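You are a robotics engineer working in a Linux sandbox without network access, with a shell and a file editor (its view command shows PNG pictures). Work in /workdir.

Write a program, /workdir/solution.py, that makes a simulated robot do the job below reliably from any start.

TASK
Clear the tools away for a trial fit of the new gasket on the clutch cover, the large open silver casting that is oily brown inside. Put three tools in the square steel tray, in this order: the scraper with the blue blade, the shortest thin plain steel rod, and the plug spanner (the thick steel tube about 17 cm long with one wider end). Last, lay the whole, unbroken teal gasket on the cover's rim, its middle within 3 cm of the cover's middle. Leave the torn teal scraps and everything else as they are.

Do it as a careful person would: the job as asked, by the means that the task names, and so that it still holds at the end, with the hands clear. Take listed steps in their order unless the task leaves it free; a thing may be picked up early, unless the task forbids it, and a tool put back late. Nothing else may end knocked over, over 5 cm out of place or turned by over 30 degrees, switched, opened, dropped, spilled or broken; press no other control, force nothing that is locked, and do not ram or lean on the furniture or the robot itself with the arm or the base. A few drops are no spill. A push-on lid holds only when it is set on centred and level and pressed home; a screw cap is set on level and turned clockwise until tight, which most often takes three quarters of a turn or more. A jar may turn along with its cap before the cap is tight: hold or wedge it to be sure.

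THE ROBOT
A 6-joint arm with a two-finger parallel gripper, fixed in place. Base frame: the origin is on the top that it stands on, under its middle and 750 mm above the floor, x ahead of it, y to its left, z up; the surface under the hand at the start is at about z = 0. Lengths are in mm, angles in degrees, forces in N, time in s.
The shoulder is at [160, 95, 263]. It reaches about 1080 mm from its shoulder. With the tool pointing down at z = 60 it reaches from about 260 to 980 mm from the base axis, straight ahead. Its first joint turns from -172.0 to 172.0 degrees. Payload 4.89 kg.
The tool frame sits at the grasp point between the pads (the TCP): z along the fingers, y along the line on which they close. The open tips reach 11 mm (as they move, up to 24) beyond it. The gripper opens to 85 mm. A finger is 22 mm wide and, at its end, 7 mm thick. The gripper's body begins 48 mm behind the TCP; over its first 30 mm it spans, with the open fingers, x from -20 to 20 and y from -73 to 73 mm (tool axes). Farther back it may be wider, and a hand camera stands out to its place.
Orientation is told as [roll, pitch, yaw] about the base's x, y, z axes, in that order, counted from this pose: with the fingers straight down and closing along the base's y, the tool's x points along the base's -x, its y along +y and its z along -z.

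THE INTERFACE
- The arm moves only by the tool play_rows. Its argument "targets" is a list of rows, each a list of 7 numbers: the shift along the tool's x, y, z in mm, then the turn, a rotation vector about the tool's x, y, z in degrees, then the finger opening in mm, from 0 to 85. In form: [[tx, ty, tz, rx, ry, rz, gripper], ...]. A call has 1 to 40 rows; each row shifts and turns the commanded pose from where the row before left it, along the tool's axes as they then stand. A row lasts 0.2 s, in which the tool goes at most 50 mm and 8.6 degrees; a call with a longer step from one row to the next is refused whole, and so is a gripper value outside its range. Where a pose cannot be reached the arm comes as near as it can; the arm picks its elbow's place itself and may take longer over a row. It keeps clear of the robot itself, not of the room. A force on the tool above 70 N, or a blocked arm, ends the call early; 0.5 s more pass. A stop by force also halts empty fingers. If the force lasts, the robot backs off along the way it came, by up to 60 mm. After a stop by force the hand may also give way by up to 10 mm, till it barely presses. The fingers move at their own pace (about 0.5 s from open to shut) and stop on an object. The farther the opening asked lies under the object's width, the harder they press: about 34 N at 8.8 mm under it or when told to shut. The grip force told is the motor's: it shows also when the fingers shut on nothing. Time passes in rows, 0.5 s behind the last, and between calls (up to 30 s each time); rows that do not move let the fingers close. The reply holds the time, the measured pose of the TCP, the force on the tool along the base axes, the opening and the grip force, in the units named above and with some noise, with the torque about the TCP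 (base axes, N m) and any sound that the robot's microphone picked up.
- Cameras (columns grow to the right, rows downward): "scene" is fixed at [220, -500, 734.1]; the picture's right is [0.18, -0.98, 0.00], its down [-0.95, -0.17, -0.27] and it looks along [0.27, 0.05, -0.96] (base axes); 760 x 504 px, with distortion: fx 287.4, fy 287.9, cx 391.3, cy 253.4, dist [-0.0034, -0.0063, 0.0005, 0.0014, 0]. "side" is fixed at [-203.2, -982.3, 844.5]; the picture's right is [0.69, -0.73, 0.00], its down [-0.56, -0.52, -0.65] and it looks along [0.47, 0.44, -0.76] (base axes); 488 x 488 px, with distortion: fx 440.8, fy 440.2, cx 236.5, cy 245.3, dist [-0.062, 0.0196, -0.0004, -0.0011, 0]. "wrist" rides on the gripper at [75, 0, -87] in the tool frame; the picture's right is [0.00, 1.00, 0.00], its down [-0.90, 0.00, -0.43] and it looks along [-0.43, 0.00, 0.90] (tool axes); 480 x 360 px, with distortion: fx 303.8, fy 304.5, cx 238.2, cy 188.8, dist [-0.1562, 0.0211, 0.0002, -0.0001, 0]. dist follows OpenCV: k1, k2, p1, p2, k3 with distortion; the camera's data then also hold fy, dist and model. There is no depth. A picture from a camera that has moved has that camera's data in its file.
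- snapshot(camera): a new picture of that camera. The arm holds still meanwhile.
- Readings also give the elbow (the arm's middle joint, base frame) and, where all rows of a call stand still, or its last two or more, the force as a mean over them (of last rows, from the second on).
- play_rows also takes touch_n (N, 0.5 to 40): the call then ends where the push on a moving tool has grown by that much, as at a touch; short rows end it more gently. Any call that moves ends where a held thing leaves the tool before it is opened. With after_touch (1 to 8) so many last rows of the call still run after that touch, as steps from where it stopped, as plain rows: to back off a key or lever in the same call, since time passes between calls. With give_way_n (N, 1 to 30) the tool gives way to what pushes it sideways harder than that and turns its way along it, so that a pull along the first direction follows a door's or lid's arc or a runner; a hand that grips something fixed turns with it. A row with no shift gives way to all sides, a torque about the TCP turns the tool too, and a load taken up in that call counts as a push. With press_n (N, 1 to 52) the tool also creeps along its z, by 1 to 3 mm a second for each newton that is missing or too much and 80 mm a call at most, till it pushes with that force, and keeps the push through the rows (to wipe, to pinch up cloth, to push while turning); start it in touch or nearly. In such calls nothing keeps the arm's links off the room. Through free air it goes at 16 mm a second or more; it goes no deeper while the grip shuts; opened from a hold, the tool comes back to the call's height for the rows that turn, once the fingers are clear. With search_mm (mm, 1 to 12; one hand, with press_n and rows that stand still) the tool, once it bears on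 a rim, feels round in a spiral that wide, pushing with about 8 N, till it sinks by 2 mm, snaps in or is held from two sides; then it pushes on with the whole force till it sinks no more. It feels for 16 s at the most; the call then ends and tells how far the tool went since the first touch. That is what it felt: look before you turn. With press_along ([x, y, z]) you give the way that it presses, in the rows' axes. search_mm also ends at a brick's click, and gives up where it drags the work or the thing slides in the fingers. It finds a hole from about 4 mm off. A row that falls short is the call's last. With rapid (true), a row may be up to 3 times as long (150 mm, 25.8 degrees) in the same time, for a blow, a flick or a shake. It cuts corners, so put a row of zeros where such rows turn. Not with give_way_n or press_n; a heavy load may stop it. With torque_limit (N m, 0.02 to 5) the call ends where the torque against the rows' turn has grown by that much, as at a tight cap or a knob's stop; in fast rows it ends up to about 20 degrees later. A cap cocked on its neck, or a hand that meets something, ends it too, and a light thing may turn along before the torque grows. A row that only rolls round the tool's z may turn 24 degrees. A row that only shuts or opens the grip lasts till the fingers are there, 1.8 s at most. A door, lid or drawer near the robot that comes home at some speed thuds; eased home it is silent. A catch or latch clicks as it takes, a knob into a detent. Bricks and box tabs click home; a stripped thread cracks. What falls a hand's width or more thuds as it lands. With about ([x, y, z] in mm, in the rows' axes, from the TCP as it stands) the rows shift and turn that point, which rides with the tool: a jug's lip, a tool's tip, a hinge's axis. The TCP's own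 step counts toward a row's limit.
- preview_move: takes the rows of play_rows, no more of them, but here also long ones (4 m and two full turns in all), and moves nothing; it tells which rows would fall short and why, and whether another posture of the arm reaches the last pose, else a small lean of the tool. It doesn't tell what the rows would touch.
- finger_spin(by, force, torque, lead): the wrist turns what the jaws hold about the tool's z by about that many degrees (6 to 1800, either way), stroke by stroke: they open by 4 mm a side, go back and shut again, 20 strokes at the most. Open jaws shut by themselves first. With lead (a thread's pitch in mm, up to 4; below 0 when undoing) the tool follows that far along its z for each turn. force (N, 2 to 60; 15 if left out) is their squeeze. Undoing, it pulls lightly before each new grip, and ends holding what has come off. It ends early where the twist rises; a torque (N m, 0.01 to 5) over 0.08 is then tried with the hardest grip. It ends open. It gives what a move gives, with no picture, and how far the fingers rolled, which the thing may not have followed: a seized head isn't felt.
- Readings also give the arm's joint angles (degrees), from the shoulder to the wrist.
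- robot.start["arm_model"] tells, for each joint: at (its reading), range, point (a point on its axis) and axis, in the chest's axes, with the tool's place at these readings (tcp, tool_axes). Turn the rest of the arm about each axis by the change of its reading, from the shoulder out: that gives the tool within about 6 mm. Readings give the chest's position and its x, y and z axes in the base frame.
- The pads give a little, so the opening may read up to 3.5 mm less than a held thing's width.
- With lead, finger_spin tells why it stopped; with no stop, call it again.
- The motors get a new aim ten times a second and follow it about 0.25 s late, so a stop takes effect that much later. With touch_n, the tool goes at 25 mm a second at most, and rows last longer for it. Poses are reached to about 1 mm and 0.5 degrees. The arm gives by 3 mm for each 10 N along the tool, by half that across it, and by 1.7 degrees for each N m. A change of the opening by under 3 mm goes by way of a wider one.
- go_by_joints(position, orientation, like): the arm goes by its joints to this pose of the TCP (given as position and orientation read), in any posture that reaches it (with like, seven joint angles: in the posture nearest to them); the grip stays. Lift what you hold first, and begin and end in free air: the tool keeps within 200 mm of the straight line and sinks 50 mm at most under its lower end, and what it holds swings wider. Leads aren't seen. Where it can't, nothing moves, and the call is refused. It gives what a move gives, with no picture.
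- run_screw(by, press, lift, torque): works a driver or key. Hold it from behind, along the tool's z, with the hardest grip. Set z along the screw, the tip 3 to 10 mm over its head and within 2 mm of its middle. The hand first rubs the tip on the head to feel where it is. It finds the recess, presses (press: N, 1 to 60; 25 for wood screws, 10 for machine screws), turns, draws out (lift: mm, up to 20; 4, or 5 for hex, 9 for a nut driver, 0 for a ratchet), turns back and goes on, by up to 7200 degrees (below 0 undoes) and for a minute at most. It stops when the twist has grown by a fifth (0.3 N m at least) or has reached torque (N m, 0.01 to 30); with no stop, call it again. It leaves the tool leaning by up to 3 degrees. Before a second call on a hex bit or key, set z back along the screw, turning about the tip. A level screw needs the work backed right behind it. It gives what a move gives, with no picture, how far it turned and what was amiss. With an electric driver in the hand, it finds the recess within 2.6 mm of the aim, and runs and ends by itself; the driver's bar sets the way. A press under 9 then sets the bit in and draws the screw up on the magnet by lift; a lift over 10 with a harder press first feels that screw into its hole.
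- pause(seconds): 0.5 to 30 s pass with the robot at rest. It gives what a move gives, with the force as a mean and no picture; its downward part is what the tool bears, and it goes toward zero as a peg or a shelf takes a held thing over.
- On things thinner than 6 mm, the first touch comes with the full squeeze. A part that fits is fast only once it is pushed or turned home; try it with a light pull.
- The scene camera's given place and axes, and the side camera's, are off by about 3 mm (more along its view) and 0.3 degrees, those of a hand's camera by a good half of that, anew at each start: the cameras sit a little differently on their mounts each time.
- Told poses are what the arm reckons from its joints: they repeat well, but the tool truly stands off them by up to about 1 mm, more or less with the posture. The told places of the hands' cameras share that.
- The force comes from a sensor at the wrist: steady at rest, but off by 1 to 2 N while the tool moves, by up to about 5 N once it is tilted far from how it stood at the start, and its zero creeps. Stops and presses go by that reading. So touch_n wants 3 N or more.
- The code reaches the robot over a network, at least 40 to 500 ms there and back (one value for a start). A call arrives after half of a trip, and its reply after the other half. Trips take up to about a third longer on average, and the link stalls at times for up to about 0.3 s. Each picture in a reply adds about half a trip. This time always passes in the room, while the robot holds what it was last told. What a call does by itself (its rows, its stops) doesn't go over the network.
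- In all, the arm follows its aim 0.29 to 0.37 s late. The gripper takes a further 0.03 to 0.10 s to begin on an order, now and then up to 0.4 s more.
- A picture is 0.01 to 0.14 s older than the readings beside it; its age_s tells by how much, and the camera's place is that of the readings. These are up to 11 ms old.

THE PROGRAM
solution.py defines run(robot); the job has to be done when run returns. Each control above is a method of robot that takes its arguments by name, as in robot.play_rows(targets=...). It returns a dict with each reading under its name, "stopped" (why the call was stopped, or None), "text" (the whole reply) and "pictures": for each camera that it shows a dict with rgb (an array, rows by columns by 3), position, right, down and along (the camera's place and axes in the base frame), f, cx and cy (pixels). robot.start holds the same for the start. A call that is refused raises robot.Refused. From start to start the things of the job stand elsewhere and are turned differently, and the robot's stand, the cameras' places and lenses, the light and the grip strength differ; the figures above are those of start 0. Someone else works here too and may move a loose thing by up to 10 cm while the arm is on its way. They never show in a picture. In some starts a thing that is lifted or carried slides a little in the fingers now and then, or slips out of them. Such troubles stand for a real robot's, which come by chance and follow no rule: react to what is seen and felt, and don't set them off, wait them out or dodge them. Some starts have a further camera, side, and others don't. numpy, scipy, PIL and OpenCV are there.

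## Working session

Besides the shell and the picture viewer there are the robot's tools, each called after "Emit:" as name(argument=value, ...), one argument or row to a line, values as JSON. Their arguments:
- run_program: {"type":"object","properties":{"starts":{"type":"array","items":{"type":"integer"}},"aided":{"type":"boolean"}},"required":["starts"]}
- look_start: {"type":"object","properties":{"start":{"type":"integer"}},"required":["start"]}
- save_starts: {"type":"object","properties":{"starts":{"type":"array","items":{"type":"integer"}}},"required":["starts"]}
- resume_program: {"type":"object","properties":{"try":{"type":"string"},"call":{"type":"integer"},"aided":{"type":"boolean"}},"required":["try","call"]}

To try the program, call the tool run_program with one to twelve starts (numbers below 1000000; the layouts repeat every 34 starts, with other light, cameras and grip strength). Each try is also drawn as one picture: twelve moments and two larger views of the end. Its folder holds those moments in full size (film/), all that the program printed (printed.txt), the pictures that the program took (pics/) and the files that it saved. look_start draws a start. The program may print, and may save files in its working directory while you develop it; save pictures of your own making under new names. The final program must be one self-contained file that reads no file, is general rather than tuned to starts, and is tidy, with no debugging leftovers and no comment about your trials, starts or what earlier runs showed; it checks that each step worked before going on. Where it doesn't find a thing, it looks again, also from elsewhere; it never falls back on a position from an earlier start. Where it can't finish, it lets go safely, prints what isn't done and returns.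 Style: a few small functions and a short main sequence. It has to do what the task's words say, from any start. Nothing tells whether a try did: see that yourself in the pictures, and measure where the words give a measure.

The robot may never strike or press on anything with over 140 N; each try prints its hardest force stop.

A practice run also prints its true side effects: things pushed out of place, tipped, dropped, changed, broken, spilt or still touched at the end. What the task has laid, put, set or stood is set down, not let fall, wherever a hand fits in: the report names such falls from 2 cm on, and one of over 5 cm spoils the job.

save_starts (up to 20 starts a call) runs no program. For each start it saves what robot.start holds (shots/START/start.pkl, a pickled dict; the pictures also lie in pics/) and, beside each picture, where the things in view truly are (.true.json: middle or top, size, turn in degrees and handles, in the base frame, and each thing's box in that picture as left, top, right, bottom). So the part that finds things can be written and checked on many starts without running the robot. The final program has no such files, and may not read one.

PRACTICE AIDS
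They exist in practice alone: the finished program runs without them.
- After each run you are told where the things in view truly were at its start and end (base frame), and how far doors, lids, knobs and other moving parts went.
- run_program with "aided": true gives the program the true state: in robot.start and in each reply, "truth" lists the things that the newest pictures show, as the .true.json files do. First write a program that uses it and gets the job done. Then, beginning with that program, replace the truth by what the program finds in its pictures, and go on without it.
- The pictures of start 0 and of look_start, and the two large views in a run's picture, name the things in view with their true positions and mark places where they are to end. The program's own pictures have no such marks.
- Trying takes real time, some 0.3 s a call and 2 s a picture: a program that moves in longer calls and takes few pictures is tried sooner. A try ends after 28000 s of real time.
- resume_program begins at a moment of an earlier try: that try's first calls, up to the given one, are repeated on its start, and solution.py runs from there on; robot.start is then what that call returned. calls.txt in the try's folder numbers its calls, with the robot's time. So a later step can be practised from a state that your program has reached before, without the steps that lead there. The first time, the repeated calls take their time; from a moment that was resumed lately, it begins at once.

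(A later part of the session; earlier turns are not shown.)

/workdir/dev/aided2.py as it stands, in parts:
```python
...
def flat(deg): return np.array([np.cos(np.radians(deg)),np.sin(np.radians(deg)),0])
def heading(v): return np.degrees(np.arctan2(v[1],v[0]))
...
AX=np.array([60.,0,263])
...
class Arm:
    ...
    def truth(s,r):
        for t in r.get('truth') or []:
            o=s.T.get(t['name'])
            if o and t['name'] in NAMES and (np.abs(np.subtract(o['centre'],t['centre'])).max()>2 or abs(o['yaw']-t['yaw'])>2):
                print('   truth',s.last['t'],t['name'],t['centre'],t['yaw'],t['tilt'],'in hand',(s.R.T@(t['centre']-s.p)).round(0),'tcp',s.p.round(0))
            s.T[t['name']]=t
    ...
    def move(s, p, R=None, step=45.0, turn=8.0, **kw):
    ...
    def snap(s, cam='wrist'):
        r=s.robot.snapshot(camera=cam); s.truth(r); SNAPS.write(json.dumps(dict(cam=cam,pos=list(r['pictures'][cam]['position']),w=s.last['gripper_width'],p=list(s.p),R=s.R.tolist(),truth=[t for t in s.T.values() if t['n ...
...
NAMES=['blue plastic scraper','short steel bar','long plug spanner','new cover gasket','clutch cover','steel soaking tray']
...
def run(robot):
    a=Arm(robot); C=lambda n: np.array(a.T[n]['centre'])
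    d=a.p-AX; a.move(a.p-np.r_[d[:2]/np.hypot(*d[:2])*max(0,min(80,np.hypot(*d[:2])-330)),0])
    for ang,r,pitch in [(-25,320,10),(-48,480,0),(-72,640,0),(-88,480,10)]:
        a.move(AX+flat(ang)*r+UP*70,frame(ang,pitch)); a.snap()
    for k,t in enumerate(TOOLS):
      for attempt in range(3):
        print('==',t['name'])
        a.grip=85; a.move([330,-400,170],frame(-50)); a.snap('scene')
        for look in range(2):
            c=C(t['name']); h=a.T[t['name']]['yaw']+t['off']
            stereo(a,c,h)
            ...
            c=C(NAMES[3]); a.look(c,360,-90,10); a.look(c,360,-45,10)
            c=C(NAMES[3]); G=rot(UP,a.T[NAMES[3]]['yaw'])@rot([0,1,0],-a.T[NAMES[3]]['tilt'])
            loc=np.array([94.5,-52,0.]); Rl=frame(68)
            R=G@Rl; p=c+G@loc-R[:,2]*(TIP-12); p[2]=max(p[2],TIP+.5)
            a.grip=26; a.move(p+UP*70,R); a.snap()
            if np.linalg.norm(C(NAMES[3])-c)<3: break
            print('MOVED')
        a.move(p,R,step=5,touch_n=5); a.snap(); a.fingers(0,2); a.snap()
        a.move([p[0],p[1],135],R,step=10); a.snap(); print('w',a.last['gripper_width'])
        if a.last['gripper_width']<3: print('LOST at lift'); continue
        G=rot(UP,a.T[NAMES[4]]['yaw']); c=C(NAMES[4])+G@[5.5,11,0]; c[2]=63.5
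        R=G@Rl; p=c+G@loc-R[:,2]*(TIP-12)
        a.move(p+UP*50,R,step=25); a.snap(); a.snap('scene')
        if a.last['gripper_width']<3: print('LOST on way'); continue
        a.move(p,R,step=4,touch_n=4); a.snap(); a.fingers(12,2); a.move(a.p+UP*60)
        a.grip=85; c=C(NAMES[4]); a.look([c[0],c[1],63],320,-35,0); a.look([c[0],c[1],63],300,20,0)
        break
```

View /workdir/view/a.png

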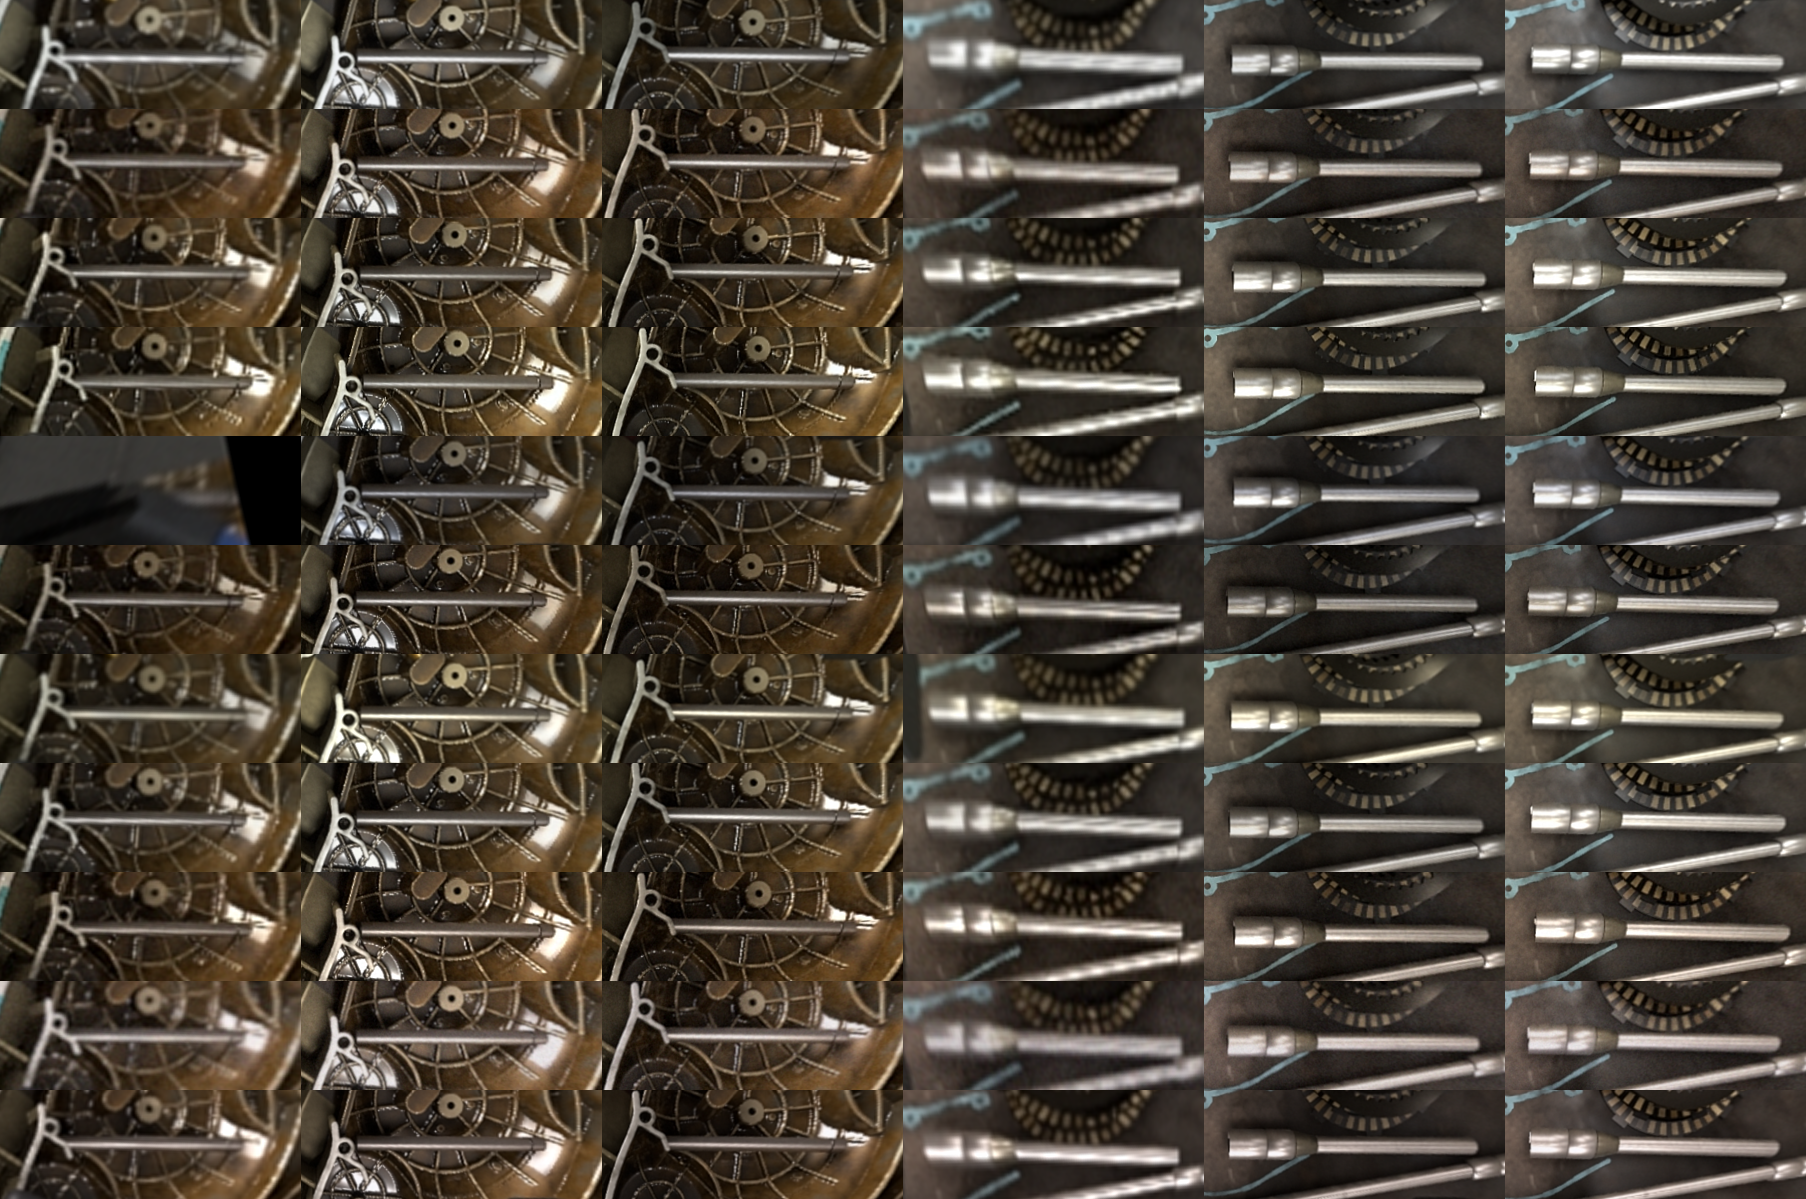

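```bash
cd /workdir; python3 - <<'E'
s=open('dev/aided2.py').read()
s=s.replace("if o and t['name'] in NAMES and (","if o and (")
s=s.replace("    d=a.p-AX; a.move(a.p-np.r_[d[:2]/np.hypot(*d[:2])*max(0,min(80,np.hypot(*d[:2])-330)),0])\n","    d=a.p-AX; a.move(AX+flat(heading(d))*400+UP*(a.p[2]-263))\n")
s=s.replace("[(-25,320,10),(-48,480,0),(-72,640,0),(-88,480,10)]","[(-25,350,8),(-45,500,-8),(-74,680,-8),(-88,470,12)]")
s=s.replace("a.move([p[0],p[1],135],R,step=10); a.snap();","a.move([p[0],p[1],200],R,step=10); a.snap(); a.snap('scene');")
s=s.replace("a.move(p+UP*50,R,step=25); a.snap(); a.snap('scene')","a.move(p+UP*125,R,step=25); a.snap(); a.snap('scene'); a.move(p+UP*40,R,step=25); a.snap()")
open('solution.py','w').write(s); open('dev/aided3.py','w').write(s)
E
```

```text
(no output)
```

Emit:
run_program(
  starts=[15,17,18,19,20,21,22,24,25,26,27,28],
  aided=true,
)

```text
start 15: the program crashed; ended at 5 s after 3 calls; force stops 0; side effects: none; picture: runs/011_start15/film.png
truly, at the start (base frame, mm): blue plastic scraper middle [416.0, -264.0, 73.0], turned -45.0 degrees; steel soaking tray middle [271.0, -889.0, 20.0], turned 48.0 degrees; short steel bar middle [471.0, -200.0, 24.0], turned -49.0 degrees; long plug spanner middle [597.0, -556.0, 10.0], turned -45.0 degrees; new cover gasket middle [88.0, -528.0, 43.0], turned -45.0 degrees; clutch cover middle [454.0, -218.0, 31.0], turned -45.0 degrees; rubber mallet middle [92.0, -516.0, 29.0], turned -45.0 degrees; small nut middle [291.0, -568.0, 3.0], turned -35.0 degrees; gasket scrap middle [239.0, -242.0, 1.0], turned -45.0 degrees
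truly, at the end (base frame, mm): blue plastic scraper middle [416.0, -264.0, 73.0], turned -45.0 degrees; steel soaking tray middle [271.0, -889.0, 20.0], turned 48.0 degrees; short steel bar middle [471.0, -200.0, 24.0], turned -49.0 degrees; long plug spanner middle [597.0, -556.0, 10.0], turned -45.0 degrees; new cover gasket middle [88.0, -528.0, 43.0], turned -45.0 degrees; clutch cover middle [454.0, -218.0, 31.0], turned -45.0 degrees; folding footrest middle [604.0, -193.0, 303.0], turned to -0.0 degrees (shut 0.0, open 80.0); clutch release lever middle [440.0, -85.0, 31.0], turned to -0.0 degrees (shut 0.0, open 35.0); rear brake pedal middle [656.0, -317.0, 264.0], turned to -0.0 degrees (shut 0.0, open 11.0); black breather cover middle [256.0, -99.0, 10.0], turned -45.0 degrees; torn gasket strip middle [359.0, -7.0, 1.0], turned -45.0 degrees; gasket scrap middle [239.0, -242.0, 1.0], turned -45.0 degrees; clutch hub middle [436.0, -413.0, 16.0], turned -45.0 degrees
truly, parts that move: folding footrest turns from 0 (shut) to 80 (open) degrees: -0 at the start, -0 to -0 on the way, -0 at the end; clutch release lever turns from 0 (shut) to 35 (open) degrees: -0 at the start, -0 to -0 on the way, -0 at the end; rear brake pedal turns from 0 (shut) to 11 (open) degrees: -0 at the start, -0 to -0 on the way, -0 at the end
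Traceback (most recent call last):
  File "solution.py", line 96, in run
    a.move(AX+flat(ang)*r+UP*70,frame(ang,pitch)); a.snap()
                                                   ~~~~~~^^
  File "solution.py", line 62, in snap
    r=s.robot.snapshot(camera=cam); s.truth(r); SNAPS.write(json.dumps(dict(cam=cam,pos=list(r['pictures'][cam]['position']),w=s.last['gripper_width'],p=list(s.p),R=s.R.tolist(),truth=[t for t in s.T.values() if t['name'] in NAMES]))+'\n'); SNAPS.flush(); return r['pictures'][cam]
                                    ~~~~~~~^^^
  File "solution.py", line 34, in truth
    if o and (np.abs(np.subtract(o['centre'],t['centre'])).max()>2 or abs(o['yaw']-t['yaw'])>2):
                                                                          ~^^^^^^^
KeyError: 'yaw'

start 17: the program crashed; ended at 2 s after 1 calls; force stops 0; side effects: none; picture: runs/011_start17/film.png
truly, at the start (base frame, mm): blue plastic scraper middle [451.0, -229.0, 73.0], turned -45.0 degrees; steel soaking tray middle [333.0, -880.0, 20.0], turned 145.0 degrees; short steel bar middle [507.0, -164.0, 24.0], turned -49.0 degrees; long plug spanner middle [632.0, -521.0, 10.0], turned -45.0 degrees; new cover gasket middle [124.0, -493.0, 43.0], turned -45.0 degrees; clutch cover middle [489.0, -182.0, 31.0], turned -45.0 degrees; clutch hub middle [471.0, -377.0, 16.0], turned -45.0 degrees; rear brake pedal middle [691.0, -282.0, 264.0], turned to -0.0 degrees (shut 0.0, open 11.0); small nut middle [326.0, -533.0, 3.0], turned -35.0 degrees; socket extension bar middle [454.0, -603.0, 13.0], turned -45.0 degrees; folding footrest middle [639.0, -157.0, 303.0], turned to -0.0 degrees (shut 0.0, open 80.0); T-handle socket wrench middle [610.0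, -478.0, 7.0], turned -45.0 degrees; rubber mallet middle [127.0, -481.0, 29.0], turned -45.0 degrees; steel socket middle [572.0, -669.0, 14.0], turned -118.0 degrees; thin gasket shred middle [672.0, -453.0, 1.0], turned -45.0 degrees; used clutch spring middle [542.0, -698.0, 20.0], turned -45.0 degrees
truly, at the end (base frame, mm): blue plastic scraper middle [451.0, -229.0, 73.0], turned -45.0 degrees; steel soaking tray middle [333.0, -880.0, 20.0], turned 145.0 degrees; short steel bar middle [507.0, -164.0, 24.0], turned -49.0 degrees; long plug spanner middle [632.0, -521.0, 10.0], turned -45.0 degrees; new cover gasket middle [124.0, -493.0, 43.0], turned -45.0 degrees; clutch cover middle [489.0, -182.0, 31.0], turned -45.0 degrees; gasket scrap middle [274.0, -207.0, 1.0], turned -45.0 degrees; clutch hub middle [471.0, -377.0, 16.0], turned -45.0 degrees; folding footrest middle [639.0, -157.0, 303.0], turned to -0.0 degrees (shut 0.0, open 80.0); small nut middle [326.0, -533.0, 3.0], turned -35.0 degrees; rear brake pedal middle [691.0, -282.0, 264.0], turned to -0.0 degrees (shut 0.0, open 11.0); rubber mallet middle [127.0, -481.0, 29.0], turned -45.0 degrees; black breather cover middle [292.0, -63.0, 10.0], turned -45.0 degrees; clutch release lever middle [476.0, -50.0, 31.0], turned to -0.0 degrees (shut 0.0, open 35.0)
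truly, parts that move: rear brake pedal turns from 0 (shut) to 11 (open) degrees: -0 at the start, -0 to -0 on the way, -0 at the end; folding footrest turns from 0 (shut) to 80 (open) degrees: -0 at the start, -0 to -0 on the way, -0 at the end; clutch release lever turns from 0 (shut) to 35 (open) degrees: -0 at the start, -0 to -0 on the way, -0 at the end
Traceback (most recent call last):
  File "solution.py", line 94, in run
    d=a.p-AX; a.move(AX+flat(heading(d))*400+UP*(a.p[2]-263))
              ~~~~~~^^^^^^^^^^^^^^^^^^^^^^^^^^^^^^^^^^^^^^^^^
  File "solution.py", line 51, in move
    r = s.note(s.robot.play_rows(targets=rows[i:i+40], **kw))
  File "solution.py", line 41, in note
    s.truth(r)
    ~~~~~~~^^^
  File "solution.py", line 34, in truth
    if o and (np.abs(np.subtract(o['centre'],t['centre'])).max()>2 or abs(o['yaw']-t['yaw'])>2):
                                                                          ~^^^^^^^
KeyError: 'yaw'

start 18: the program crashed; ended at 1 s after 1 calls; force stops 0; side effects: none; picture: runs/011_start18/film.png
truly, at the start (base frame, mm): blue plastic scraper middle [451.0, -229.0, 73.0], turned -45.0 degrees; steel soaking tray middle [299.0, -947.0, 20.0], turned -114.0 degrees; short steel bar middle [507.0, -164.0, 24.0], turned -49.0 degrees; long plug spanner middle [632.0, -521.0, 10.0], turned -45.0 degrees; new cover gasket middle [124.0, -493.0, 43.0], turned -45.0 degrees; clutch cover middle [489.0, -182.0, 31.0], turned -45.0 degrees; folding footrest middle [639.0, -157.0, 303.0], turned to -0.0 degrees (shut 0.0, open 80.0); rear brake pedal middle [691.0, -282.0, 264.0], turned to -0.0 degrees (shut 0.0, open 11.0); clutch release lever middle [476.0, -50.0, 31.0], turned to -0.0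 degrees (shut 0.0, open 35.0); clutch hub middle [471.0, -377.0, 16.0], turned -45.0 degrees; dried mud crumb middle [733.0, -190.0, 4.0], turned -45.0 degrees; dried mud crumb middle [709.0, -341.0, 3.0], turned 5.0 degrees; gasket scrap middle [274.0, -207.0, 1.0], turned -45.0 degrees; yellow oil pump gear middle [891.0, -300.0, 278.0], turned to 0.0 degrees (shut 0.0, open 360.0); black breather cover middle [292.0, -63.0, 10.0], turned -45.0 degrees; torn gasket strip middle [394.0, 29.0, 1.0], turned -45.0 degrees
truly, at the end (base frame, mm): blue plastic scraper middle [451.0, -229.0, 73.0], turned -45.0 degrees; steel soaking tray middle [299.0, -947.0, 20.0], turned -114.0 degrees; short steel bar middle [507.0, -164.0, 24.0], turned -49.0 degrees; long plug spanner middle [632.0, -521.0, 10.0], turned -45.0 degrees; new cover gasket middle [124.0, -493.0, 43.0], turned -45.0 degrees; clutch cover middle [489.0, -182.0, 31.0], turned -45.0 degrees; folding footrest middle [639.0, -157.0, 303.0], turned to -0.0 degrees (shut 0.0, open 80.0); clutch release lever middle [476.0, -50.0, 31.0], turned to -0.0 degrees (shut 0.0, open 35.0); rear brake pedal middle [691.0, -282.0, 264.0], turned to -0.0 degrees (shut 0.0, open 11.0); black breather cover middle [292.0, -63.0, 10.0], turned -45.0 degrees; gasket scrap middle [274.0, -207.0, 1.0], turned -45.0 degrees; torn gasket strip middle [394.0, 29.0, 1.0], turned -45.0 degrees; clutch hub middle [471.0, -377.0, 16.0], turned -45.0 degrees; dried mud crumb middle [733.0, -190.0, 4.0], turned -45.0 degrees
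truly, parts that move: folding footrest turns from 0 (shut) to 80 (open) degrees: -0 at the start, -0 to -0 on the way, -0 at the end; rear brake pedal turns from 0 (shut) to 11 (open) degrees: -0 at the start, -0 to -0 on the way, -0 at the end; clutch release lever turns from 0 (shut) to 35 (open) degrees: -0 at the start, -0 to -0 on the way, -0 at the end; yellow oil pump gear turns from 0 (shut) to 360 (open) degrees: 0 at the start, 0 to 0 on the way, 0 at the end
Traceback (most recent call last):
  File "solution.py", line 94, in run
    d=a.p-AX; a.move(AX+flat(heading(d))*400+UP*(a.p[2]-263))
              ~~~~~~^^^^^^^^^^^^^^^^^^^^^^^^^^^^^^^^^^^^^^^^^
  File "solution.py", line 51, in move
    r = s.note(s.robot.play_rows(targets=rows[i:i+40], **kw))
  File "solution.py", line 41, in note
    s.truth(r)
    ~~~~~~~^^^
  File "solution.py", line 34, in truth
    if o and (np.abs(np.subtract(o['centre'],t['centre'])).max()>2 or abs(o['yaw']-t['yaw'])>2):
                                                                          ~^^^^^^^
KeyError: 'yaw'

start 19: the program crashed; ended at 1 s after 1 calls; force stops 0; side effects: none; picture: runs/011_start19/film.png
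truly, at the start (base frame, mm): blue plastic scraper middle [451.0, -229.0, 73.0], turned -45.0 degrees; steel soaking tray middle [313.0, -854.0, 20.0], turned 46.0 degrees; short steel bar middle [507.0, -164.0, 24.0], turned -49.0 degrees; long plug spanner middle [632.0, -521.0, 10.0], turned -45.0 degrees; new cover gasket middle [124.0, -493.0, 43.0], turned -45.0 degrees; clutch cover middle [489.0, -182.0, 31.0], turned -45.0 degrees; clutch hub middle [471.0, -377.0, 16.0], turned -45.0 degrees; small nut middle [326.0, -533.0, 3.0], turned -35.0 degrees; rubber mallet middle [127.0, -481.0, 29.0], turned -45.0 degrees; rear brake pedal middle [691.0, -282.0, 264.0], turned to -0.0 degrees (shut 0.0, open 11.0); gasket scrap middle [274.0, -207.0, 1.0], turned -45.0 degrees; folding footrest middle [639.0, -157.0, 303.0], turned to -0.0 degrees (shut 0.0, open 80.0); socket extension bar middle [454.0, -603.0, 13.0], turned -45.0 degrees; T-handle socket wrench middle [610.0, -478.0, 7.0], turned -45.0 degrees
truly, at the end (base frame, mm): blue plastic scraper middle [451.0, -229.0, 73.0], turned -45.0 degrees; steel soaking tray middle [313.0, -854.0, 20.0], turned 46.0 degrees; short steel bar middle [507.0, -164.0, 24.0], turned -49.0 degrees; long plug spanner middle [632.0, -521.0, 10.0], turned -45.0 degrees; new cover gasket middle [124.0, -493.0, 43.0], turned -45.0 degrees; clutch cover middle [489.0, -182.0, 31.0], turned -45.0 degrees; gasket scrap middle [274.0, -207.0, 1.0], turned -45.0 degrees; clutch hub middle [471.0, -377.0, 16.0], turned -45.0 degrees; rubber mallet middle [127.0, -481.0, 29.0], turned -45.0 degrees; small nut middle [326.0, -533.0, 3.0], turned -35.0 degrees; folding footrest middle [639.0, -157.0, 303.0], turned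 to -0.0 degrees (shut 0.0, open 80.0); rear brake pedal middle [691.0, -282.0, 264.0], turned to -0.0 degrees (shut 0.0, open 11.0); black breather cover middle [292.0, -63.0, 10.0], turned -45.0 degrees; clutch release lever middle [476.0, -50.0, 31.0], turned to -0.0 degrees (shut 0.0, open 35.0)
truly, parts that move: rear brake pedal turns from 0 (shut) to 11 (open) degrees: -0 at the start, -0 to -0 on the way, -0 at the end; folding footrest turns from 0 (shut) to 80 (open) degrees: -0 at the start, -0 to -0 on the way, -0 at the end; clutch release lever turns from 0 (shut) to 35 (open) degrees: -0 at the start, -0 to -0 on the way, -0 at the end
Traceback (most recent call last):
  File "solution.py", line 94, in run
    d=a.p-AX; a.move(AX+flat(heading(d))*400+UP*(a.p[2]-263))
              ~~~~~~^^^^^^^^^^^^^^^^^^^^^^^^^^^^^^^^^^^^^^^^^
  File "solution.py", line 51, in move
    r = s.note(s.robot.play_rows(targets=rows[i:i+40], **kw))
  File "solution.py", line 41, in note
    s.truth(r)
    ~~~~~~~^^^
  File "solution.py", line 34, in truth
    if o and (np.abs(np.subtract(o['centre'],t['centre'])).max()>2 or abs(o['yaw']-t['yaw'])>2):
                                                                          ~^^^^^^^
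KeyError: 'yaw'

start 20: the program crashed; ended at 1 s after 1 calls; force stops 0; side effects: none; picture: runs/011_start20/film.png
truly, at the start (base frame, mm): blue plastic scraper middle [451.0, -229.0, 73.0], turned -45.0 degrees; steel soaking tray middle [280.0, -844.0, 20.0], turned 85.0 degrees; short steel bar middle [506.0, -165.0, 24.0], turned -49.0 degrees; long plug spanner middle [632.0, -521.0, 10.0], turned -45.0 degrees; new cover gasket middle [123.0, -493.0, 43.0], turned -45.0 degrees; clutch cover middle [489.0, -182.0, 31.0], turned -45.0 degrees; folding footrest middle [639.0, -158.0, 303.0], turned to -0.0 degrees (shut 0.0, open 80.0); clutch release lever middle [476.0, -50.0, 31.0], turned to -0.0 degrees (shut 0.0, open 35.0); rear brake pedal middle [691.0, -282.0, 264.0], turned to -0.0 degrees (shut 0.0, open 11.0); rear wheel middle [625.0, 301.0, 322.0], turned to 0.0 degrees (shut 0.0, open 360.0); torn gasket strip middle [394.0, 29.0, 1.0], turned -45.0 degrees; dried mud crumb middle [733.0, -190.0, 4.0], turned -45.0 degrees; black breather cover middle [292.0, -64.0, 10.0], turned -45.0 degrees; orange drain basin middle [848.0, -211.0, 43.0], turned -45.0 degrees; yellow oil pump gear middle [891.0, -300.0, 278.0], turned to 0.0 degrees (shut 0.0, open 360.0); dried mud crumb middle [709.0, -341.0, 3.0], turned 5.0 degrees
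truly, at the end (base frame, mm): blue plastic scraper middle [451.0, -229.0, 73.0], turned -45.0 degrees; steel soaking tray middle [280.0, -844.0, 20.0], turned 85.0 degrees; short steel bar middle [506.0, -165.0, 24.0], turned -49.0 degrees; long plug spanner middle [632.0, -521.0, 10.0], turned -45.0 degrees; new cover gasket middle [123.0, -493.0, 43.0], turned -45.0 degrees; clutch cover middle [489.0, -182.0, 31.0], turned -45.0 degrees; clutch release lever middle [476.0, -50.0, 31.0], turned to -0.0 degrees (shut 0.0, open 35.0); folding footrest middle [639.0, -158.0, 303.0], turned to -0.0 degrees (shut 0.0, open 80.0); torn gasket strip middle [394.0, 29.0, 1.0], turned -45.0 degrees; black breather cover middle [292.0, -64.0, 10.0], turned -45.0 degrees; rear brake pedal middle [691.0, -282.0, 264.0], turned to -0.0 degrees (shut 0.0, open 11.0); rear wheel middle [625.0, 301.0, 322.0], turned to 0.0 degrees (shut 0.0, open 360.0); gasket scrap middle [274.0, -207.0, 1.0], turned -45.0 degrees; clutch hub middle [471.0, -378.0, 16.0], turned -45.0 degrees
truly, parts that move: folding footrest turns from 0 (shut) to 80 (open) degrees: -0 at the start, -0 to -0 on the way, -0 at the end; clutch release lever turns from 0 (shut) to 35 (open) degrees: -0 at the start, -0 to -0 on the way, -0 at the end; rear brake pedal turns from 0 (shut) to 11 (open) degrees: -0 at the start, -0 to -0 on the way, -0 at the end; rear wheel turns from 0 (shut) to 360 (open) degrees: 0 at the start, 0 to 0 on the way, 0 at the end; yellow oil pump gear turns from 0 (shut) to 360 (open) degrees: 0 at the start, 0 to 0 on the way, 0 at the end
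Traceback (most recent call last):
  File "solution.py", line 94, in run
    d=a.p-AX; a.move(AX+flat(heading(d))*400+UP*(a.p[2]-263))
              ~~~~~~^^^^^^^^^^^^^^^^^^^^^^^^^^^^^^^^^^^^^^^^^
  File "solution.py", line 51, in move
    r = s.note(s.robot.play_rows(targets=rows[i:i+40], **kw))
  File "solution.py", line 41, in note
    s.truth(r)
    ~~~~~~~^^^
  File "solution.py", line 34, in truth
    if o and (np.abs(np.subtract(o['centre'],t['centre'])).max()>2 or abs(o['yaw']-t['yaw'])>2):
                                                                          ~^^^^^^^
KeyError: 'yaw'

start 21: the program crashed; ended at 5 s after 3 calls; force stops 0; side effects: none; picture: runs/011_start21/film.png
truly, at the start (base frame, mm): blue plastic scraper middle [451.0, -229.0, 73.0], turned -45.0 degrees; steel soaking tray middle [156.0, -826.0, 20.0], turned 39.0 degrees; short steel bar middle [507.0, -164.0, 24.0], turned -49.0 degrees; long plug spanner middle [632.0, -521.0, 10.0], turned -45.0 degrees; new cover gasket middle [124.0, -493.0, 43.0], turned -45.0 degrees; clutch cover middle [489.0, -182.0, 31.0], turned -45.0 degrees; rubber mallet middle [127.0, -481.0, 29.0], turned -45.0 degrees; small nut middle [326.0, -533.0, 3.0], turned -35.0 degrees; socket extension bar middle [454.0, -603.0, 13.0], turned -45.0 degrees
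truly, at the end (base frame, mm): blue plastic scraper middle [451.0, -229.0, 73.0], turned -45.0 degrees; steel soaking tray middle [156.0, -826.0, 20.0], turned 39.0 degrees; short steel bar middle [507.0, -164.0, 24.0], turned -49.0 degrees; long plug spanner middle [632.0, -521.0, 10.0], turned -45.0 degrees; new cover gasket middle [124.0, -493.0, 43.0], turned -45.0 degrees; clutch cover middle [489.0, -182.0, 31.0], turned -45.0 degrees; folding footrest middle [639.0, -157.0, 303.0], turned to -0.0 degrees (shut 0.0, open 80.0); clutch release lever middle [476.0, -50.0, 31.0], turned to -0.0 degrees (shut 0.0, open 35.0); black breather cover middle [292.0, -63.0, 10.0], turned -45.0 degrees; rear brake pedal middle [691.0, -282.0, 264.0], turned to -0.0 degrees (shut 0.0, open 11.0); gasket scrap middle [274.0, -207.0, 1.0], turned -45.0 degrees; torn gasket strip middle [394.0, 29.0, 1.0], turned -45.0 degrees; clutch hub middle [471.0, -377.0, 16.0], turned -45.0 degrees
truly, parts that move: folding footrest turns from 0 (shut) to 80 (open) degrees: -0 at the start, -0 to -0 on the way, -0 at the end; clutch release lever turns from 0 (shut) to 35 (open) degrees: -0 at the start, -0 to -0 on the way, -0 at the end; rear brake pedal turns from 0 (shut) to 11 (open) degrees: -0 at the start, -0 to -0 on the way, -0 at the end
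Traceback (most recent call last):
  File "solution.py", line 96, in run
    a.move(AX+flat(ang)*r+UP*70,frame(ang,pitch)); a.snap()
                                                   ~~~~~~^^
  File "solution.py", line 62, in snap
    r=s.robot.snapshot(camera=cam); s.truth(r); SNAPS.write(json.dumps(dict(cam=cam,pos=list(r['pictures'][cam]['position']),w=s.last['gripper_width'],p=list(s.p),R=s.R.tolist(),truth=[t for t in s.T.values() if t['name'] in NAMES]))+'\n'); SNAPS.flush(); return r['pictures'][cam]
                                    ~~~~~~~^^^
  File "solution.py", line 34, in truth
    if o and (np.abs(np.subtract(o['centre'],t['centre'])).max()>2 or abs(o['yaw']-t['yaw'])>2):
                                                                          ~^^^^^^^
KeyError: 'yaw'

start 22: the program crashed; ended at 4 s after 3 calls; force stops 0; side effects: none; picture: runs/011_start22/film.png
truly, at the start (base frame, mm): blue plastic scraper middle [415.0, -194.0, 73.0], turned -45.0 degrees; steel soaking tray middle [290.0, -839.0, 20.0], turned 156.0 degrees; short steel bar middle [471.0, -129.0, 24.0], turned -49.0 degrees; long plug spanner middle [597.0, -486.0, 10.0], turned -45.0 degrees; new cover gasket middle [88.0, -457.0, 43.0], turned -45.0 degrees; clutch cover middle [454.0, -147.0, 31.0], turned -45.0 degrees; rubber mallet middle [92.0, -445.0, 29.0], turned -45.0 degrees; small nut middle [290.0, -497.0, 3.0], turned -35.0 degrees; socket extension bar middle [418.0, -568.0, 13.0], turned -45.0 degrees; used clutch spring middle [483.0, -683.0, 12.0], turned -78.0 degrees; used clutch spring middle [507.0, -662.0, 20.0], turned -45.0 degrees; clutch hub middle [436.0, -342.0, 16.0], turned -45.0 degrees
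truly, at the end (base frame, mm): blue plastic scraper middle [415.0, -194.0, 73.0], turned -45.0 degrees; steel soaking tray middle [290.0, -839.0, 20.0], turned 156.0 degrees; short steel bar middle [471.0, -129.0, 24.0], turned -49.0 degrees; long plug spanner middle [597.0, -486.0, 10.0], turned -45.0 degrees; new cover gasket middle [88.0, -457.0, 43.0], turned -45.0 degrees; clutch cover middle [454.0, -147.0, 31.0], turned -45.0 degrees; folding footrest middle [604.0, -122.0, 303.0], turned to -0.0 degrees (shut 0.0, open 80.0); rear brake pedal middle [656.0, -247.0, 264.0], turned to -0.0 degrees (shut 0.0, open 11.0); clutch release lever middle [440.0, -15.0, 31.0], turned to -0.0 degrees (shut 0.0, open 35.0); gasket scrap middle [239.0, -172.0, 1.0], turned -45.0 degrees; black breather cover middle [256.0, -28.0, 10.0], turned -45.0 degrees; clutch hub middle [436.0, -342.0, 16.0], turned -45.0 degrees; torn gasket strip middle [359.0, 64.0, 1.0], turned -45.0 degrees
truly, parts that move: folding footrest turns from 0 (shut) to 80 (open) degrees: -0 at the start, -0 to -0 on the way, -0 at the end; rear brake pedal turns from 0 (shut) to 11 (open) degrees: -0 at the start, -0 to -0 on the way, -0 at the end; clutch release lever turns from 0 (shut) to 35 (open) degrees: -0 at the start, -0 to -0 on the way, -0 at the end
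Traceback (most recent call last):
  File "solution.py", line 96, in run
    a.move(AX+flat(ang)*r+UP*70,frame(ang,pitch)); a.snap()
                                                   ~~~~~~^^
  File "solution.py", line 62, in snap
    r=s.robot.snapshot(camera=cam); s.truth(r); SNAPS.write(json.dumps(dict(cam=cam,pos=list(r['pictures'][cam]['position']),w=s.last['gripper_width'],p=list(s.p),R=s.R.tolist(),truth=[t for t in s.T.values() if t['name'] in NAMES]))+'\n'); SNAPS.flush(); return r['pictures'][cam]
                                    ~~~~~~~^^^
  File "solution.py", line 34, in truth
    if o and (np.abs(np.subtract(o['centre'],t['centre'])).max()>2 or abs(o['yaw']-t['yaw'])>2):
                                                                          ~^^^^^^^
KeyError: 'yaw'

start 24: the program crashed; ended at 4 s after 3 calls; force stops 0; side effects: none; picture: runs/011_start24/film.png
truly, at the start (base frame, mm): blue plastic scraper middle [451.0, -229.0, 73.0], turned -45.0 degrees; steel soaking tray middle [387.0, -946.0, 20.0], turned -48.0 degrees; short steel bar middle [506.0, -165.0, 24.0], turned -49.0 degrees; long plug spanner middle [632.0, -521.0, 10.0], turned -45.0 degrees; new cover gasket middle [123.0, -493.0, 43.0], turned -45.0 degrees; clutch cover middle [489.0, -182.0, 31.0], turned -45.0 degrees; rubber mallet middle [127.0, -481.0, 29.0], turned -45.0 degrees; small nut middle [326.0, -533.0, 3.0], turned -35.0 degrees; gasket scrap middle [274.0, -207.0, 1.0], turned -45.0 degrees; clutch hub middle [471.0, -378.0, 16.0], turned -45.0 degrees; socket extension bar middle [453.0, -603.0, 13.0], turned -45.0 degrees; black breather cover middle [292.0, -64.0, 10.0], turned -45.0 degrees
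truly, at the end (base frame, mm): blue plastic scraper middle [451.0, -229.0, 73.0], turned -45.0 degrees; steel soaking tray middle [387.0, -946.0, 20.0], turned -48.0 degrees; short steel bar middle [506.0, -165.0, 24.0], turned -49.0 degrees; long plug spanner middle [632.0, -521.0, 10.0], turned -45.0 degrees; new cover gasket middle [123.0, -493.0, 43.0], turned -45.0 degrees; clutch cover middle [489.0, -182.0, 31.0], turned -45.0 degrees; folding footrest middle [639.0, -158.0, 303.0], turned to -0.0 degrees (shut 0.0, open 80.0); clutch release lever middle [476.0, -50.0, 31.0], turned to -0.0 degrees (shut 0.0, open 35.0); black breather cover middle [292.0, -64.0, 10.0], turned -45.0 degrees; rear brake pedal middle [691.0, -282.0, 264.0], turned to -0.0 degrees (shut 0.0, open 11.0); gasket scrap middle [274.0, -207.0, 1.0], turned -45.0 degrees; torn gasket strip middle [394.0, 29.0, 1.0], turned -45.0 degrees; clutch hub middle [471.0, -378.0, 16.0], turned -45.0 degrees
truly, parts that move: folding footrest turns from 0 (shut) to 80 (open) degrees: -0 at the start, -0 to -0 on the way, -0 at the end; clutch release lever turns from 0 (shut) to 35 (open) degrees: -0 at the start, -0 to -0 on the way, -0 at the end; rear brake pedal turns from 0 (shut) to 11 (open) degrees: -0 at the start, -0 to -0 on the way, -0 at the end
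Traceback (most recent call last):
  File "solution.py", line 96, in run
    a.move(AX+flat(ang)*r+UP*70,frame(ang,pitch)); a.snap()
                                                   ~~~~~~^^
  File "solution.py", line 62, in snap
    r=s.robot.snapshot(camera=cam); s.truth(r); SNAPS.write(json.dumps(dict(cam=cam,pos=list(r['pictures'][cam]['position']),w=s.last['gripper_width'],p=list(s.p),R=s.R.tolist(),truth=[t for t in s.T.values() if t['name'] in NAMES]))+'\n'); SNAPS.flush(); return r['pictures'][cam]
                                    ~~~~~~~^^^
  File "solution.py", line 34, in truth
    if o and (np.abs(np.subtract(o['centre'],t['centre'])).max()>2 or abs(o['yaw']-t['yaw'])>2):
                                                                          ~^^^^^^^
KeyError: 'yaw'

start 25: the program crashed; ended at 4 s after 3 calls; force stops 0; side effects: none; picture: runs/011_start25/film.png
truly, at the start (base frame, mm): blue plastic scraper middle [451.0, -229.0, 73.0], turned -45.0 degrees; steel soaking tray middle [301.0, -894.0, 20.0], turned 151.0 degrees; short steel bar middle [506.0, -165.0, 24.0], turned -49.0 degrees; long plug spanner middle [632.0, -521.0, 10.0], turned -45.0 degrees; new cover gasket middle [123.0, -493.0, 43.0], turned -45.0 degrees; clutch cover middle [489.0, -182.0, 31.0], turned -45.0 degrees; rubber mallet middle [127.0, -481.0, 29.0], turned -45.0 degrees; small nut middle [326.0, -533.0, 3.0], turned -35.0 degrees; clutch hub middle [471.0, -378.0, 16.0], turned -45.0 degrees; socket extension bar middle [453.0, -603.0, 13.0], turned -45.0 degrees; gasket scrap middle [274.0, -207.0, 1.0], turned -45.0 degrees
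truly, at the end (base frame, mm): blue plastic scraper middle [451.0, -229.0, 73.0], turned -45.0 degrees; steel soaking tray middle [301.0, -894.0, 20.0], turned 151.0 degrees; short steel bar middle [506.0, -165.0, 24.0], turned -49.0 degrees; long plug spanner middle [632.0, -521.0, 10.0], turned -45.0 degrees; new cover gasket middle [123.0, -493.0, 43.0], turned -45.0 degrees; clutch cover middle [489.0, -182.0, 31.0], turned -45.0 degrees; folding footrest middle [639.0, -158.0, 303.0], turned to -0.0 degrees (shut 0.0, open 80.0); clutch release lever middle [476.0, -50.0, 31.0], turned to -0.0 degrees (shut 0.0, open 35.0); black breather cover middle [292.0, -64.0, 10.0], turned -45.0 degrees; rear brake pedal middle [691.0, -282.0, 264.0], turned to -0.0 degrees (shut 0.0, open 11.0); gasket scrap middle [274.0, -207.0, 1.0], turned -45.0 degrees; torn gasket strip middle [394.0, 29.0, 1.0], turned -45.0 degrees; clutch hub middle [471.0, -378.0, 16.0], turned -45.0 degrees
truly, parts that move: folding footrest turns from 0 (shut) to 80 (open) degrees: -0 at the start, -0 to -0 on the way, -0 at the end; clutch release lever turns from 0 (shut) to 35 (open) degrees: -0 at the start, -0 to -0 on the way, -0 at the end; rear brake pedal turns from 0 (shut) to 11 (open) degrees: -0 at the start, -0 to -0 on the way, -0 at the end
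Traceback (most recent call last):
  File "solution.py", line 96, in run
    a.move(AX+flat(ang)*r+UP*70,frame(ang,pitch)); a.snap()
                                                   ~~~~~~^^
  File "solution.py", line 62, in snap
    r=s.robot.snapshot(camera=cam); s.truth(r); SNAPS.write(json.dumps(dict(cam=cam,pos=list(r['pictures'][cam]['position']),w=s.last['gripper_width'],p=list(s.p),R=s.R.tolist(),truth=[t for t in s.T.values() if t['name'] in NAMES]))+'\n'); SNAPS.flush(); return r['pictures'][cam]
                                    ~~~~~~~^^^
  File "solution.py", line 34, in truth
    if o and (np.abs(np.subtract(o['centre'],t['centre'])).max()>2 or abs(o['yaw']-t['yaw'])>2):
                                                                          ~^^^^^^^
KeyError: 'yaw'

start 26: the program crashed; ended at 1 s after 1 calls; force stops 0; side effects: none; picture: runs/011_start26/film.png
truly, at the start (base frame, mm): blue plastic scraper middle [451.0, -229.0, 73.0], turned -45.0 degrees; steel soaking tray middle [287.0, -895.0, 20.0], turned -51.0 degrees; short steel bar middle [506.0, -165.0, 24.0], turned -49.0 degrees; long plug spanner middle [632.0, -521.0, 10.0], turned -45.0 degrees; new cover gasket middle [123.0, -493.0, 43.0], turned -45.0 degrees; clutch cover middle [489.0, -182.0, 31.0], turned -45.0 degrees; folding footrest middle [639.0, -158.0, 303.0], turned to -0.0 degrees (shut 0.0, open 80.0); rear brake pedal middle [691.0, -282.0, 264.0], turned to -0.0 degrees (shut 0.0, open 11.0); clutch release lever middle [476.0, -50.0, 31.0], turned to -0.0 degrees (shut 0.0, open 35.0); clutch hub middle [471.0, -378.0, 16.0], turned -45.0 degrees; gasket scrap middle [274.0, -207.0, 1.0], turned -45.0 degrees; black breather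 cover middle [292.0, -64.0, 10.0], turned -45.0 degrees
truly, at the end (base frame, mm): blue plastic scraper middle [451.0, -229.0, 73.0], turned -45.0 degrees; steel soaking tray middle [287.0, -895.0, 20.0], turned -51.0 degrees; short steel bar middle [506.0, -165.0, 24.0], turned -49.0 degrees; long plug spanner middle [632.0, -521.0, 10.0], turned -45.0 degrees; new cover gasket middle [123.0, -493.0, 43.0], turned -45.0 degrees; clutch cover middle [489.0, -182.0, 31.0], turned -45.0 degrees; folding footrest middle [639.0, -158.0, 303.0], turned to -0.0 degrees (shut 0.0, open 80.0); rear brake pedal middle [691.0, -282.0, 264.0], turned to -0.0 degrees (shut 0.0, open 11.0); clutch release lever middle [476.0, -50.0, 31.0], turned to -0.0 degrees (shut 0.0, open 35.0); gasket scrap middle [274.0, -207.0, 1.0], turned -45.0 degrees; black breather cover middle [292.0, -64.0, 10.0], turned -45.0 degrees; clutch hub middle [471.0, -378.0, 16.0], turned -45.0 degrees; torn gasket strip middle [394.0, 29.0, 1.0], turned -45.0 degrees
truly, parts that move: folding footrest turns from 0 (shut) to 80 (open) degrees: -0 at the start, -0 to -0 on the way, -0 at the end; rear brake pedal turns from 0 (shut) to 11 (open) degrees: -0 at the start, -0 to -0 on the way, -0 at the end; clutch release lever turns from 0 (shut) to 35 (open) degrees: -0 at the start, -0 to -0 on the way, -0 at the end
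Traceback (most recent call last):
  File "solution.py", line 94, in run
    d=a.p-AX; a.move(AX+flat(heading(d))*400+UP*(a.p[2]-263))
              ~~~~~~^^^^^^^^^^^^^^^^^^^^^^^^^^^^^^^^^^^^^^^^^
  File "solution.py", line 51, in move
    r = s.note(s.robot.play_rows(targets=rows[i:i+40], **kw))
  File "solution.py", line 41, in note
    s.truth(r)
    ~~~~~~~^^^
  File "solution.py", line 34, in truth
    if o and (np.abs(np.subtract(o['centre'],t['centre'])).max()>2 or abs(o['yaw']-t['yaw'])>2):
                                                                          ~^^^^^^^
KeyError: 'yaw'

start 27: the program crashed; ended at 1 s after 1 calls; force stops 0; side effects: none; picture: runs/011_start27/film.png
truly, at the start (base frame, mm): blue plastic scraper middle [415.0, -265.0, 73.0], turned -45.0 degrees; steel soaking tray middle [310.0, -980.0, 20.0], turned -150.0 degrees; short steel bar middle [471.0, -200.0, 24.0], turned -49.0 degrees; long plug spanner middle [597.0, -556.0, 10.0], turned -45.0 degrees; new cover gasket middle [88.0, -528.0, 43.0], turned -45.0 degrees; clutch cover middle [454.0, -218.0, 31.0], turned -45.0 degrees; folding footrest middle [604.0, -193.0, 303.0], turned to -0.0 degrees (shut 0.0, open 80.0); rear brake pedal middle [656.0, -317.0, 264.0], turned to -0.0 degrees (shut 0.0, open 11.0); clutch hub middle [436.0, -413.0, 16.0], turned -45.0 degrees; clutch release lever middle [440.0, -85.0, 31.0], turned to -0.0 degrees (shut 0.0, open 35.0); yellow oil pump gear middle [855.0, -335.0, 278.0], turned to 0.0 degrees (shut 0.0, open 360.0); T-handle socket wrench middle [574.0, -514.0, 7.0], turned -45.0 degrees; thin gasket shred middle [636.0, -488.0, 1.0], turned -45.0 degrees; gasket scrap middle [239.0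, -242.0, 1.0], turned -45.0 degrees; dried mud crumb middle [697.0, -225.0, 4.0], turned -45.0 degrees; black breather cover middle [256.0, -99.0, 10.0], turned -45.0 degrees
truly, at the end (base frame, mm): blue plastic scraper middle [415.0, -265.0, 73.0], turned -45.0 degrees; steel soaking tray middle [310.0, -980.0, 20.0], turned -150.0 degrees; short steel bar middle [471.0, -200.0, 24.0], turned -49.0 degrees; long plug spanner middle [597.0, -556.0, 10.0], turned -45.0 degrees; new cover gasket middle [88.0, -528.0, 43.0], turned -45.0 degrees; clutch cover middle [454.0, -218.0, 31.0], turned -45.0 degrees; folding footrest middle [604.0, -193.0, 303.0], turned to -0.0 degrees (shut 0.0, open 80.0); rear brake pedal middle [656.0, -317.0, 264.0], turned to -0.0 degrees (shut 0.0, open 11.0); clutch release lever middle [440.0, -85.0, 31.0], turned to -0.0 degrees (shut 0.0, open 35.0); gasket scrap middle [239.0, -242.0, 1.0], turned -45.0 degrees; clutch hub middle [436.0, -413.0, 16.0], turned -45.0 degrees; black breather cover middle [256.0, -99.0, 10.0], turned -45.0 degrees; torn gasket strip middle [359.0, -7.0, 1.0], turned -45.0 degrees
truly, parts that move: folding footrest turns from 0 (shut) to 80 (open) degrees: -0 at the start, -0 to -0 on the way, -0 at the end; rear brake pedal turns from 0 (shut) to 11 (open) degrees: -0 at the start, -0 to -0 on the way, -0 at the end; clutch release lever turns from 0 (shut) to 35 (open) degrees: -0 at the start, -0 to -0 on the way, -0 at the end; yellow oil pump gear turns from 0 (shut) to 360 (open) degrees: 0 at the start, 0 to 0 on the way, 0 at the end
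Traceback (most recent call last):
  File "solution.py", line 94, in run
    d=a.p-AX; a.move(AX+flat(heading(d))*400+UP*(a.p[2]-263))
              ~~~~~~^^^^^^^^^^^^^^^^^^^^^^^^^^^^^^^^^^^^^^^^^
  File "solution.py", line 51, in move
    r = s.note(s.robot.play_rows(targets=rows[i:i+40], **kw))
  File "solution.py", line 41, in note
    s.truth(r)
    ~~~~~~~^^^
  File "solution.py", line 34, in truth
    if o and (np.abs(np.subtract(o['centre'],t['centre'])).max()>2 or abs(o['yaw']-t['yaw'])>2):
                                                                          ~^^^^^^^
KeyError: 'yaw'

start 28: the program crashed; ended at 1 s after 1 calls; force stops 0; side effects: none; picture: runs/011_start28/film.png
truly, at the start (base frame, mm): blue plastic scraper middle [451.0, -229.0, 73.0], turned -45.0 degrees; steel soaking tray middle [390.0, -908.0, 20.0], turned -48.0 degrees; short steel bar middle [507.0, -164.0, 24.0], turned -49.0 degrees; long plug spanner middle [632.0, -521.0, 10.0], turned -45.0 degrees; new cover gasket middle [124.0, -493.0, 43.0], turned -45.0 degrees; clutch cover middle [489.0, -182.0, 31.0], turned -45.0 degrees; rear brake pedal middle [691.0, -282.0, 264.0], turned to -0.0 degrees (shut 0.0, open 11.0); clutch hub middle [471.0, -377.0, 16.0], turned -45.0 degrees; small nut middle [326.0, -533.0, 3.0], turned -35.0 degrees; folding footrest middle [639.0, -157.0, 303.0], turned to -0.0 degrees (shut 0.0, open 80.0); rubber mallet middle [127.0, -481.0, 29.0], turned -45.0 degrees; socket extension bar middle [454.0, -603.0, 13.0], turned -45.0 degrees; gasket scrap middle [274.0, -207.0, 1.0], turned -45.0 degrees; T-handle socket wrench middle [610.0, -478.0, 7.0], turned -45.0 degrees
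truly, at the end (base frame, mm): blue plastic scraper middle [451.0, -229.0, 73.0], turned -45.0 degrees; steel soaking tray middle [390.0, -908.0, 20.0], turned -48.0 degrees; short steel bar middle [507.0, -164.0, 24.0], turned -49.0 degrees; long plug spanner middle [632.0, -521.0, 10.0], turned -45.0 degrees; new cover gasket middle [124.0, -493.0, 43.0], turned -45.0 degrees; clutch cover middle [489.0, -182.0, 31.0], turned -45.0 degrees; gasket scrap middle [274.0, -207.0, 1.0], turned -45.0 degrees; folding footrest middle [639.0, -157.0, 303.0], turned to -0.0 degrees (shut 0.0, open 80.0); clutch hub middle [471.0, -377.0, 16.0], turned -45.0 degrees; rear brake pedal middle [691.0, -282.0, 264.0], turned to -0.0 degrees (shut 0.0, open 11.0); rubber mallet middle [127.0, -481.0, 29.0], turned -45.0 degrees; small nut middle [326.0, -533.0, 3.0], turned -35.0 degrees; black breather cover middle [292.0, -63.0, 10.0], turned -45.0 degrees
truly, parts that move: rear brake pedal turns from 0 (shut) to 11 (open) degrees: -0 at the start, -0 to -0 on the way, -0 at the end; folding footrest turns from 0 (shut) to 80 (open) degrees: -0 at the start, -0 to -0 on the way, -0 at the end
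Traceback (most recent call last):
  File "solution.py", line 94, in run
    d=a.p-AX; a.move(AX+flat(heading(d))*400+UP*(a.p[2]-263))
              ~~~~~~^^^^^^^^^^^^^^^^^^^^^^^^^^^^^^^^^^^^^^^^^
  File "solution.py", line 51, in move
    r = s.note(s.robot.play_rows(targets=rows[i:i+40], **kw))
  File "solution.py", line 41, in note
    s.truth(r)
    ~~~~~~~^^^
  File "solution.py", line 34, in truth
    if o and (np.abs(np.subtract(o['centre'],t['centre'])).max()>2 or abs(o['yaw']-t['yaw'])>2):
                                                                          ~^^^^^^^
KeyError: 'yaw'
```

```bash
cd /workdir; rm -rf runs/011_start*/pics runs/011_start*/film; sed -i "s/if o and (np.abs/if o and t['name'] in NAMES and (np.abs/" solution.py; cp solution.py dev/aided3.py
```

```text
(no output)
```

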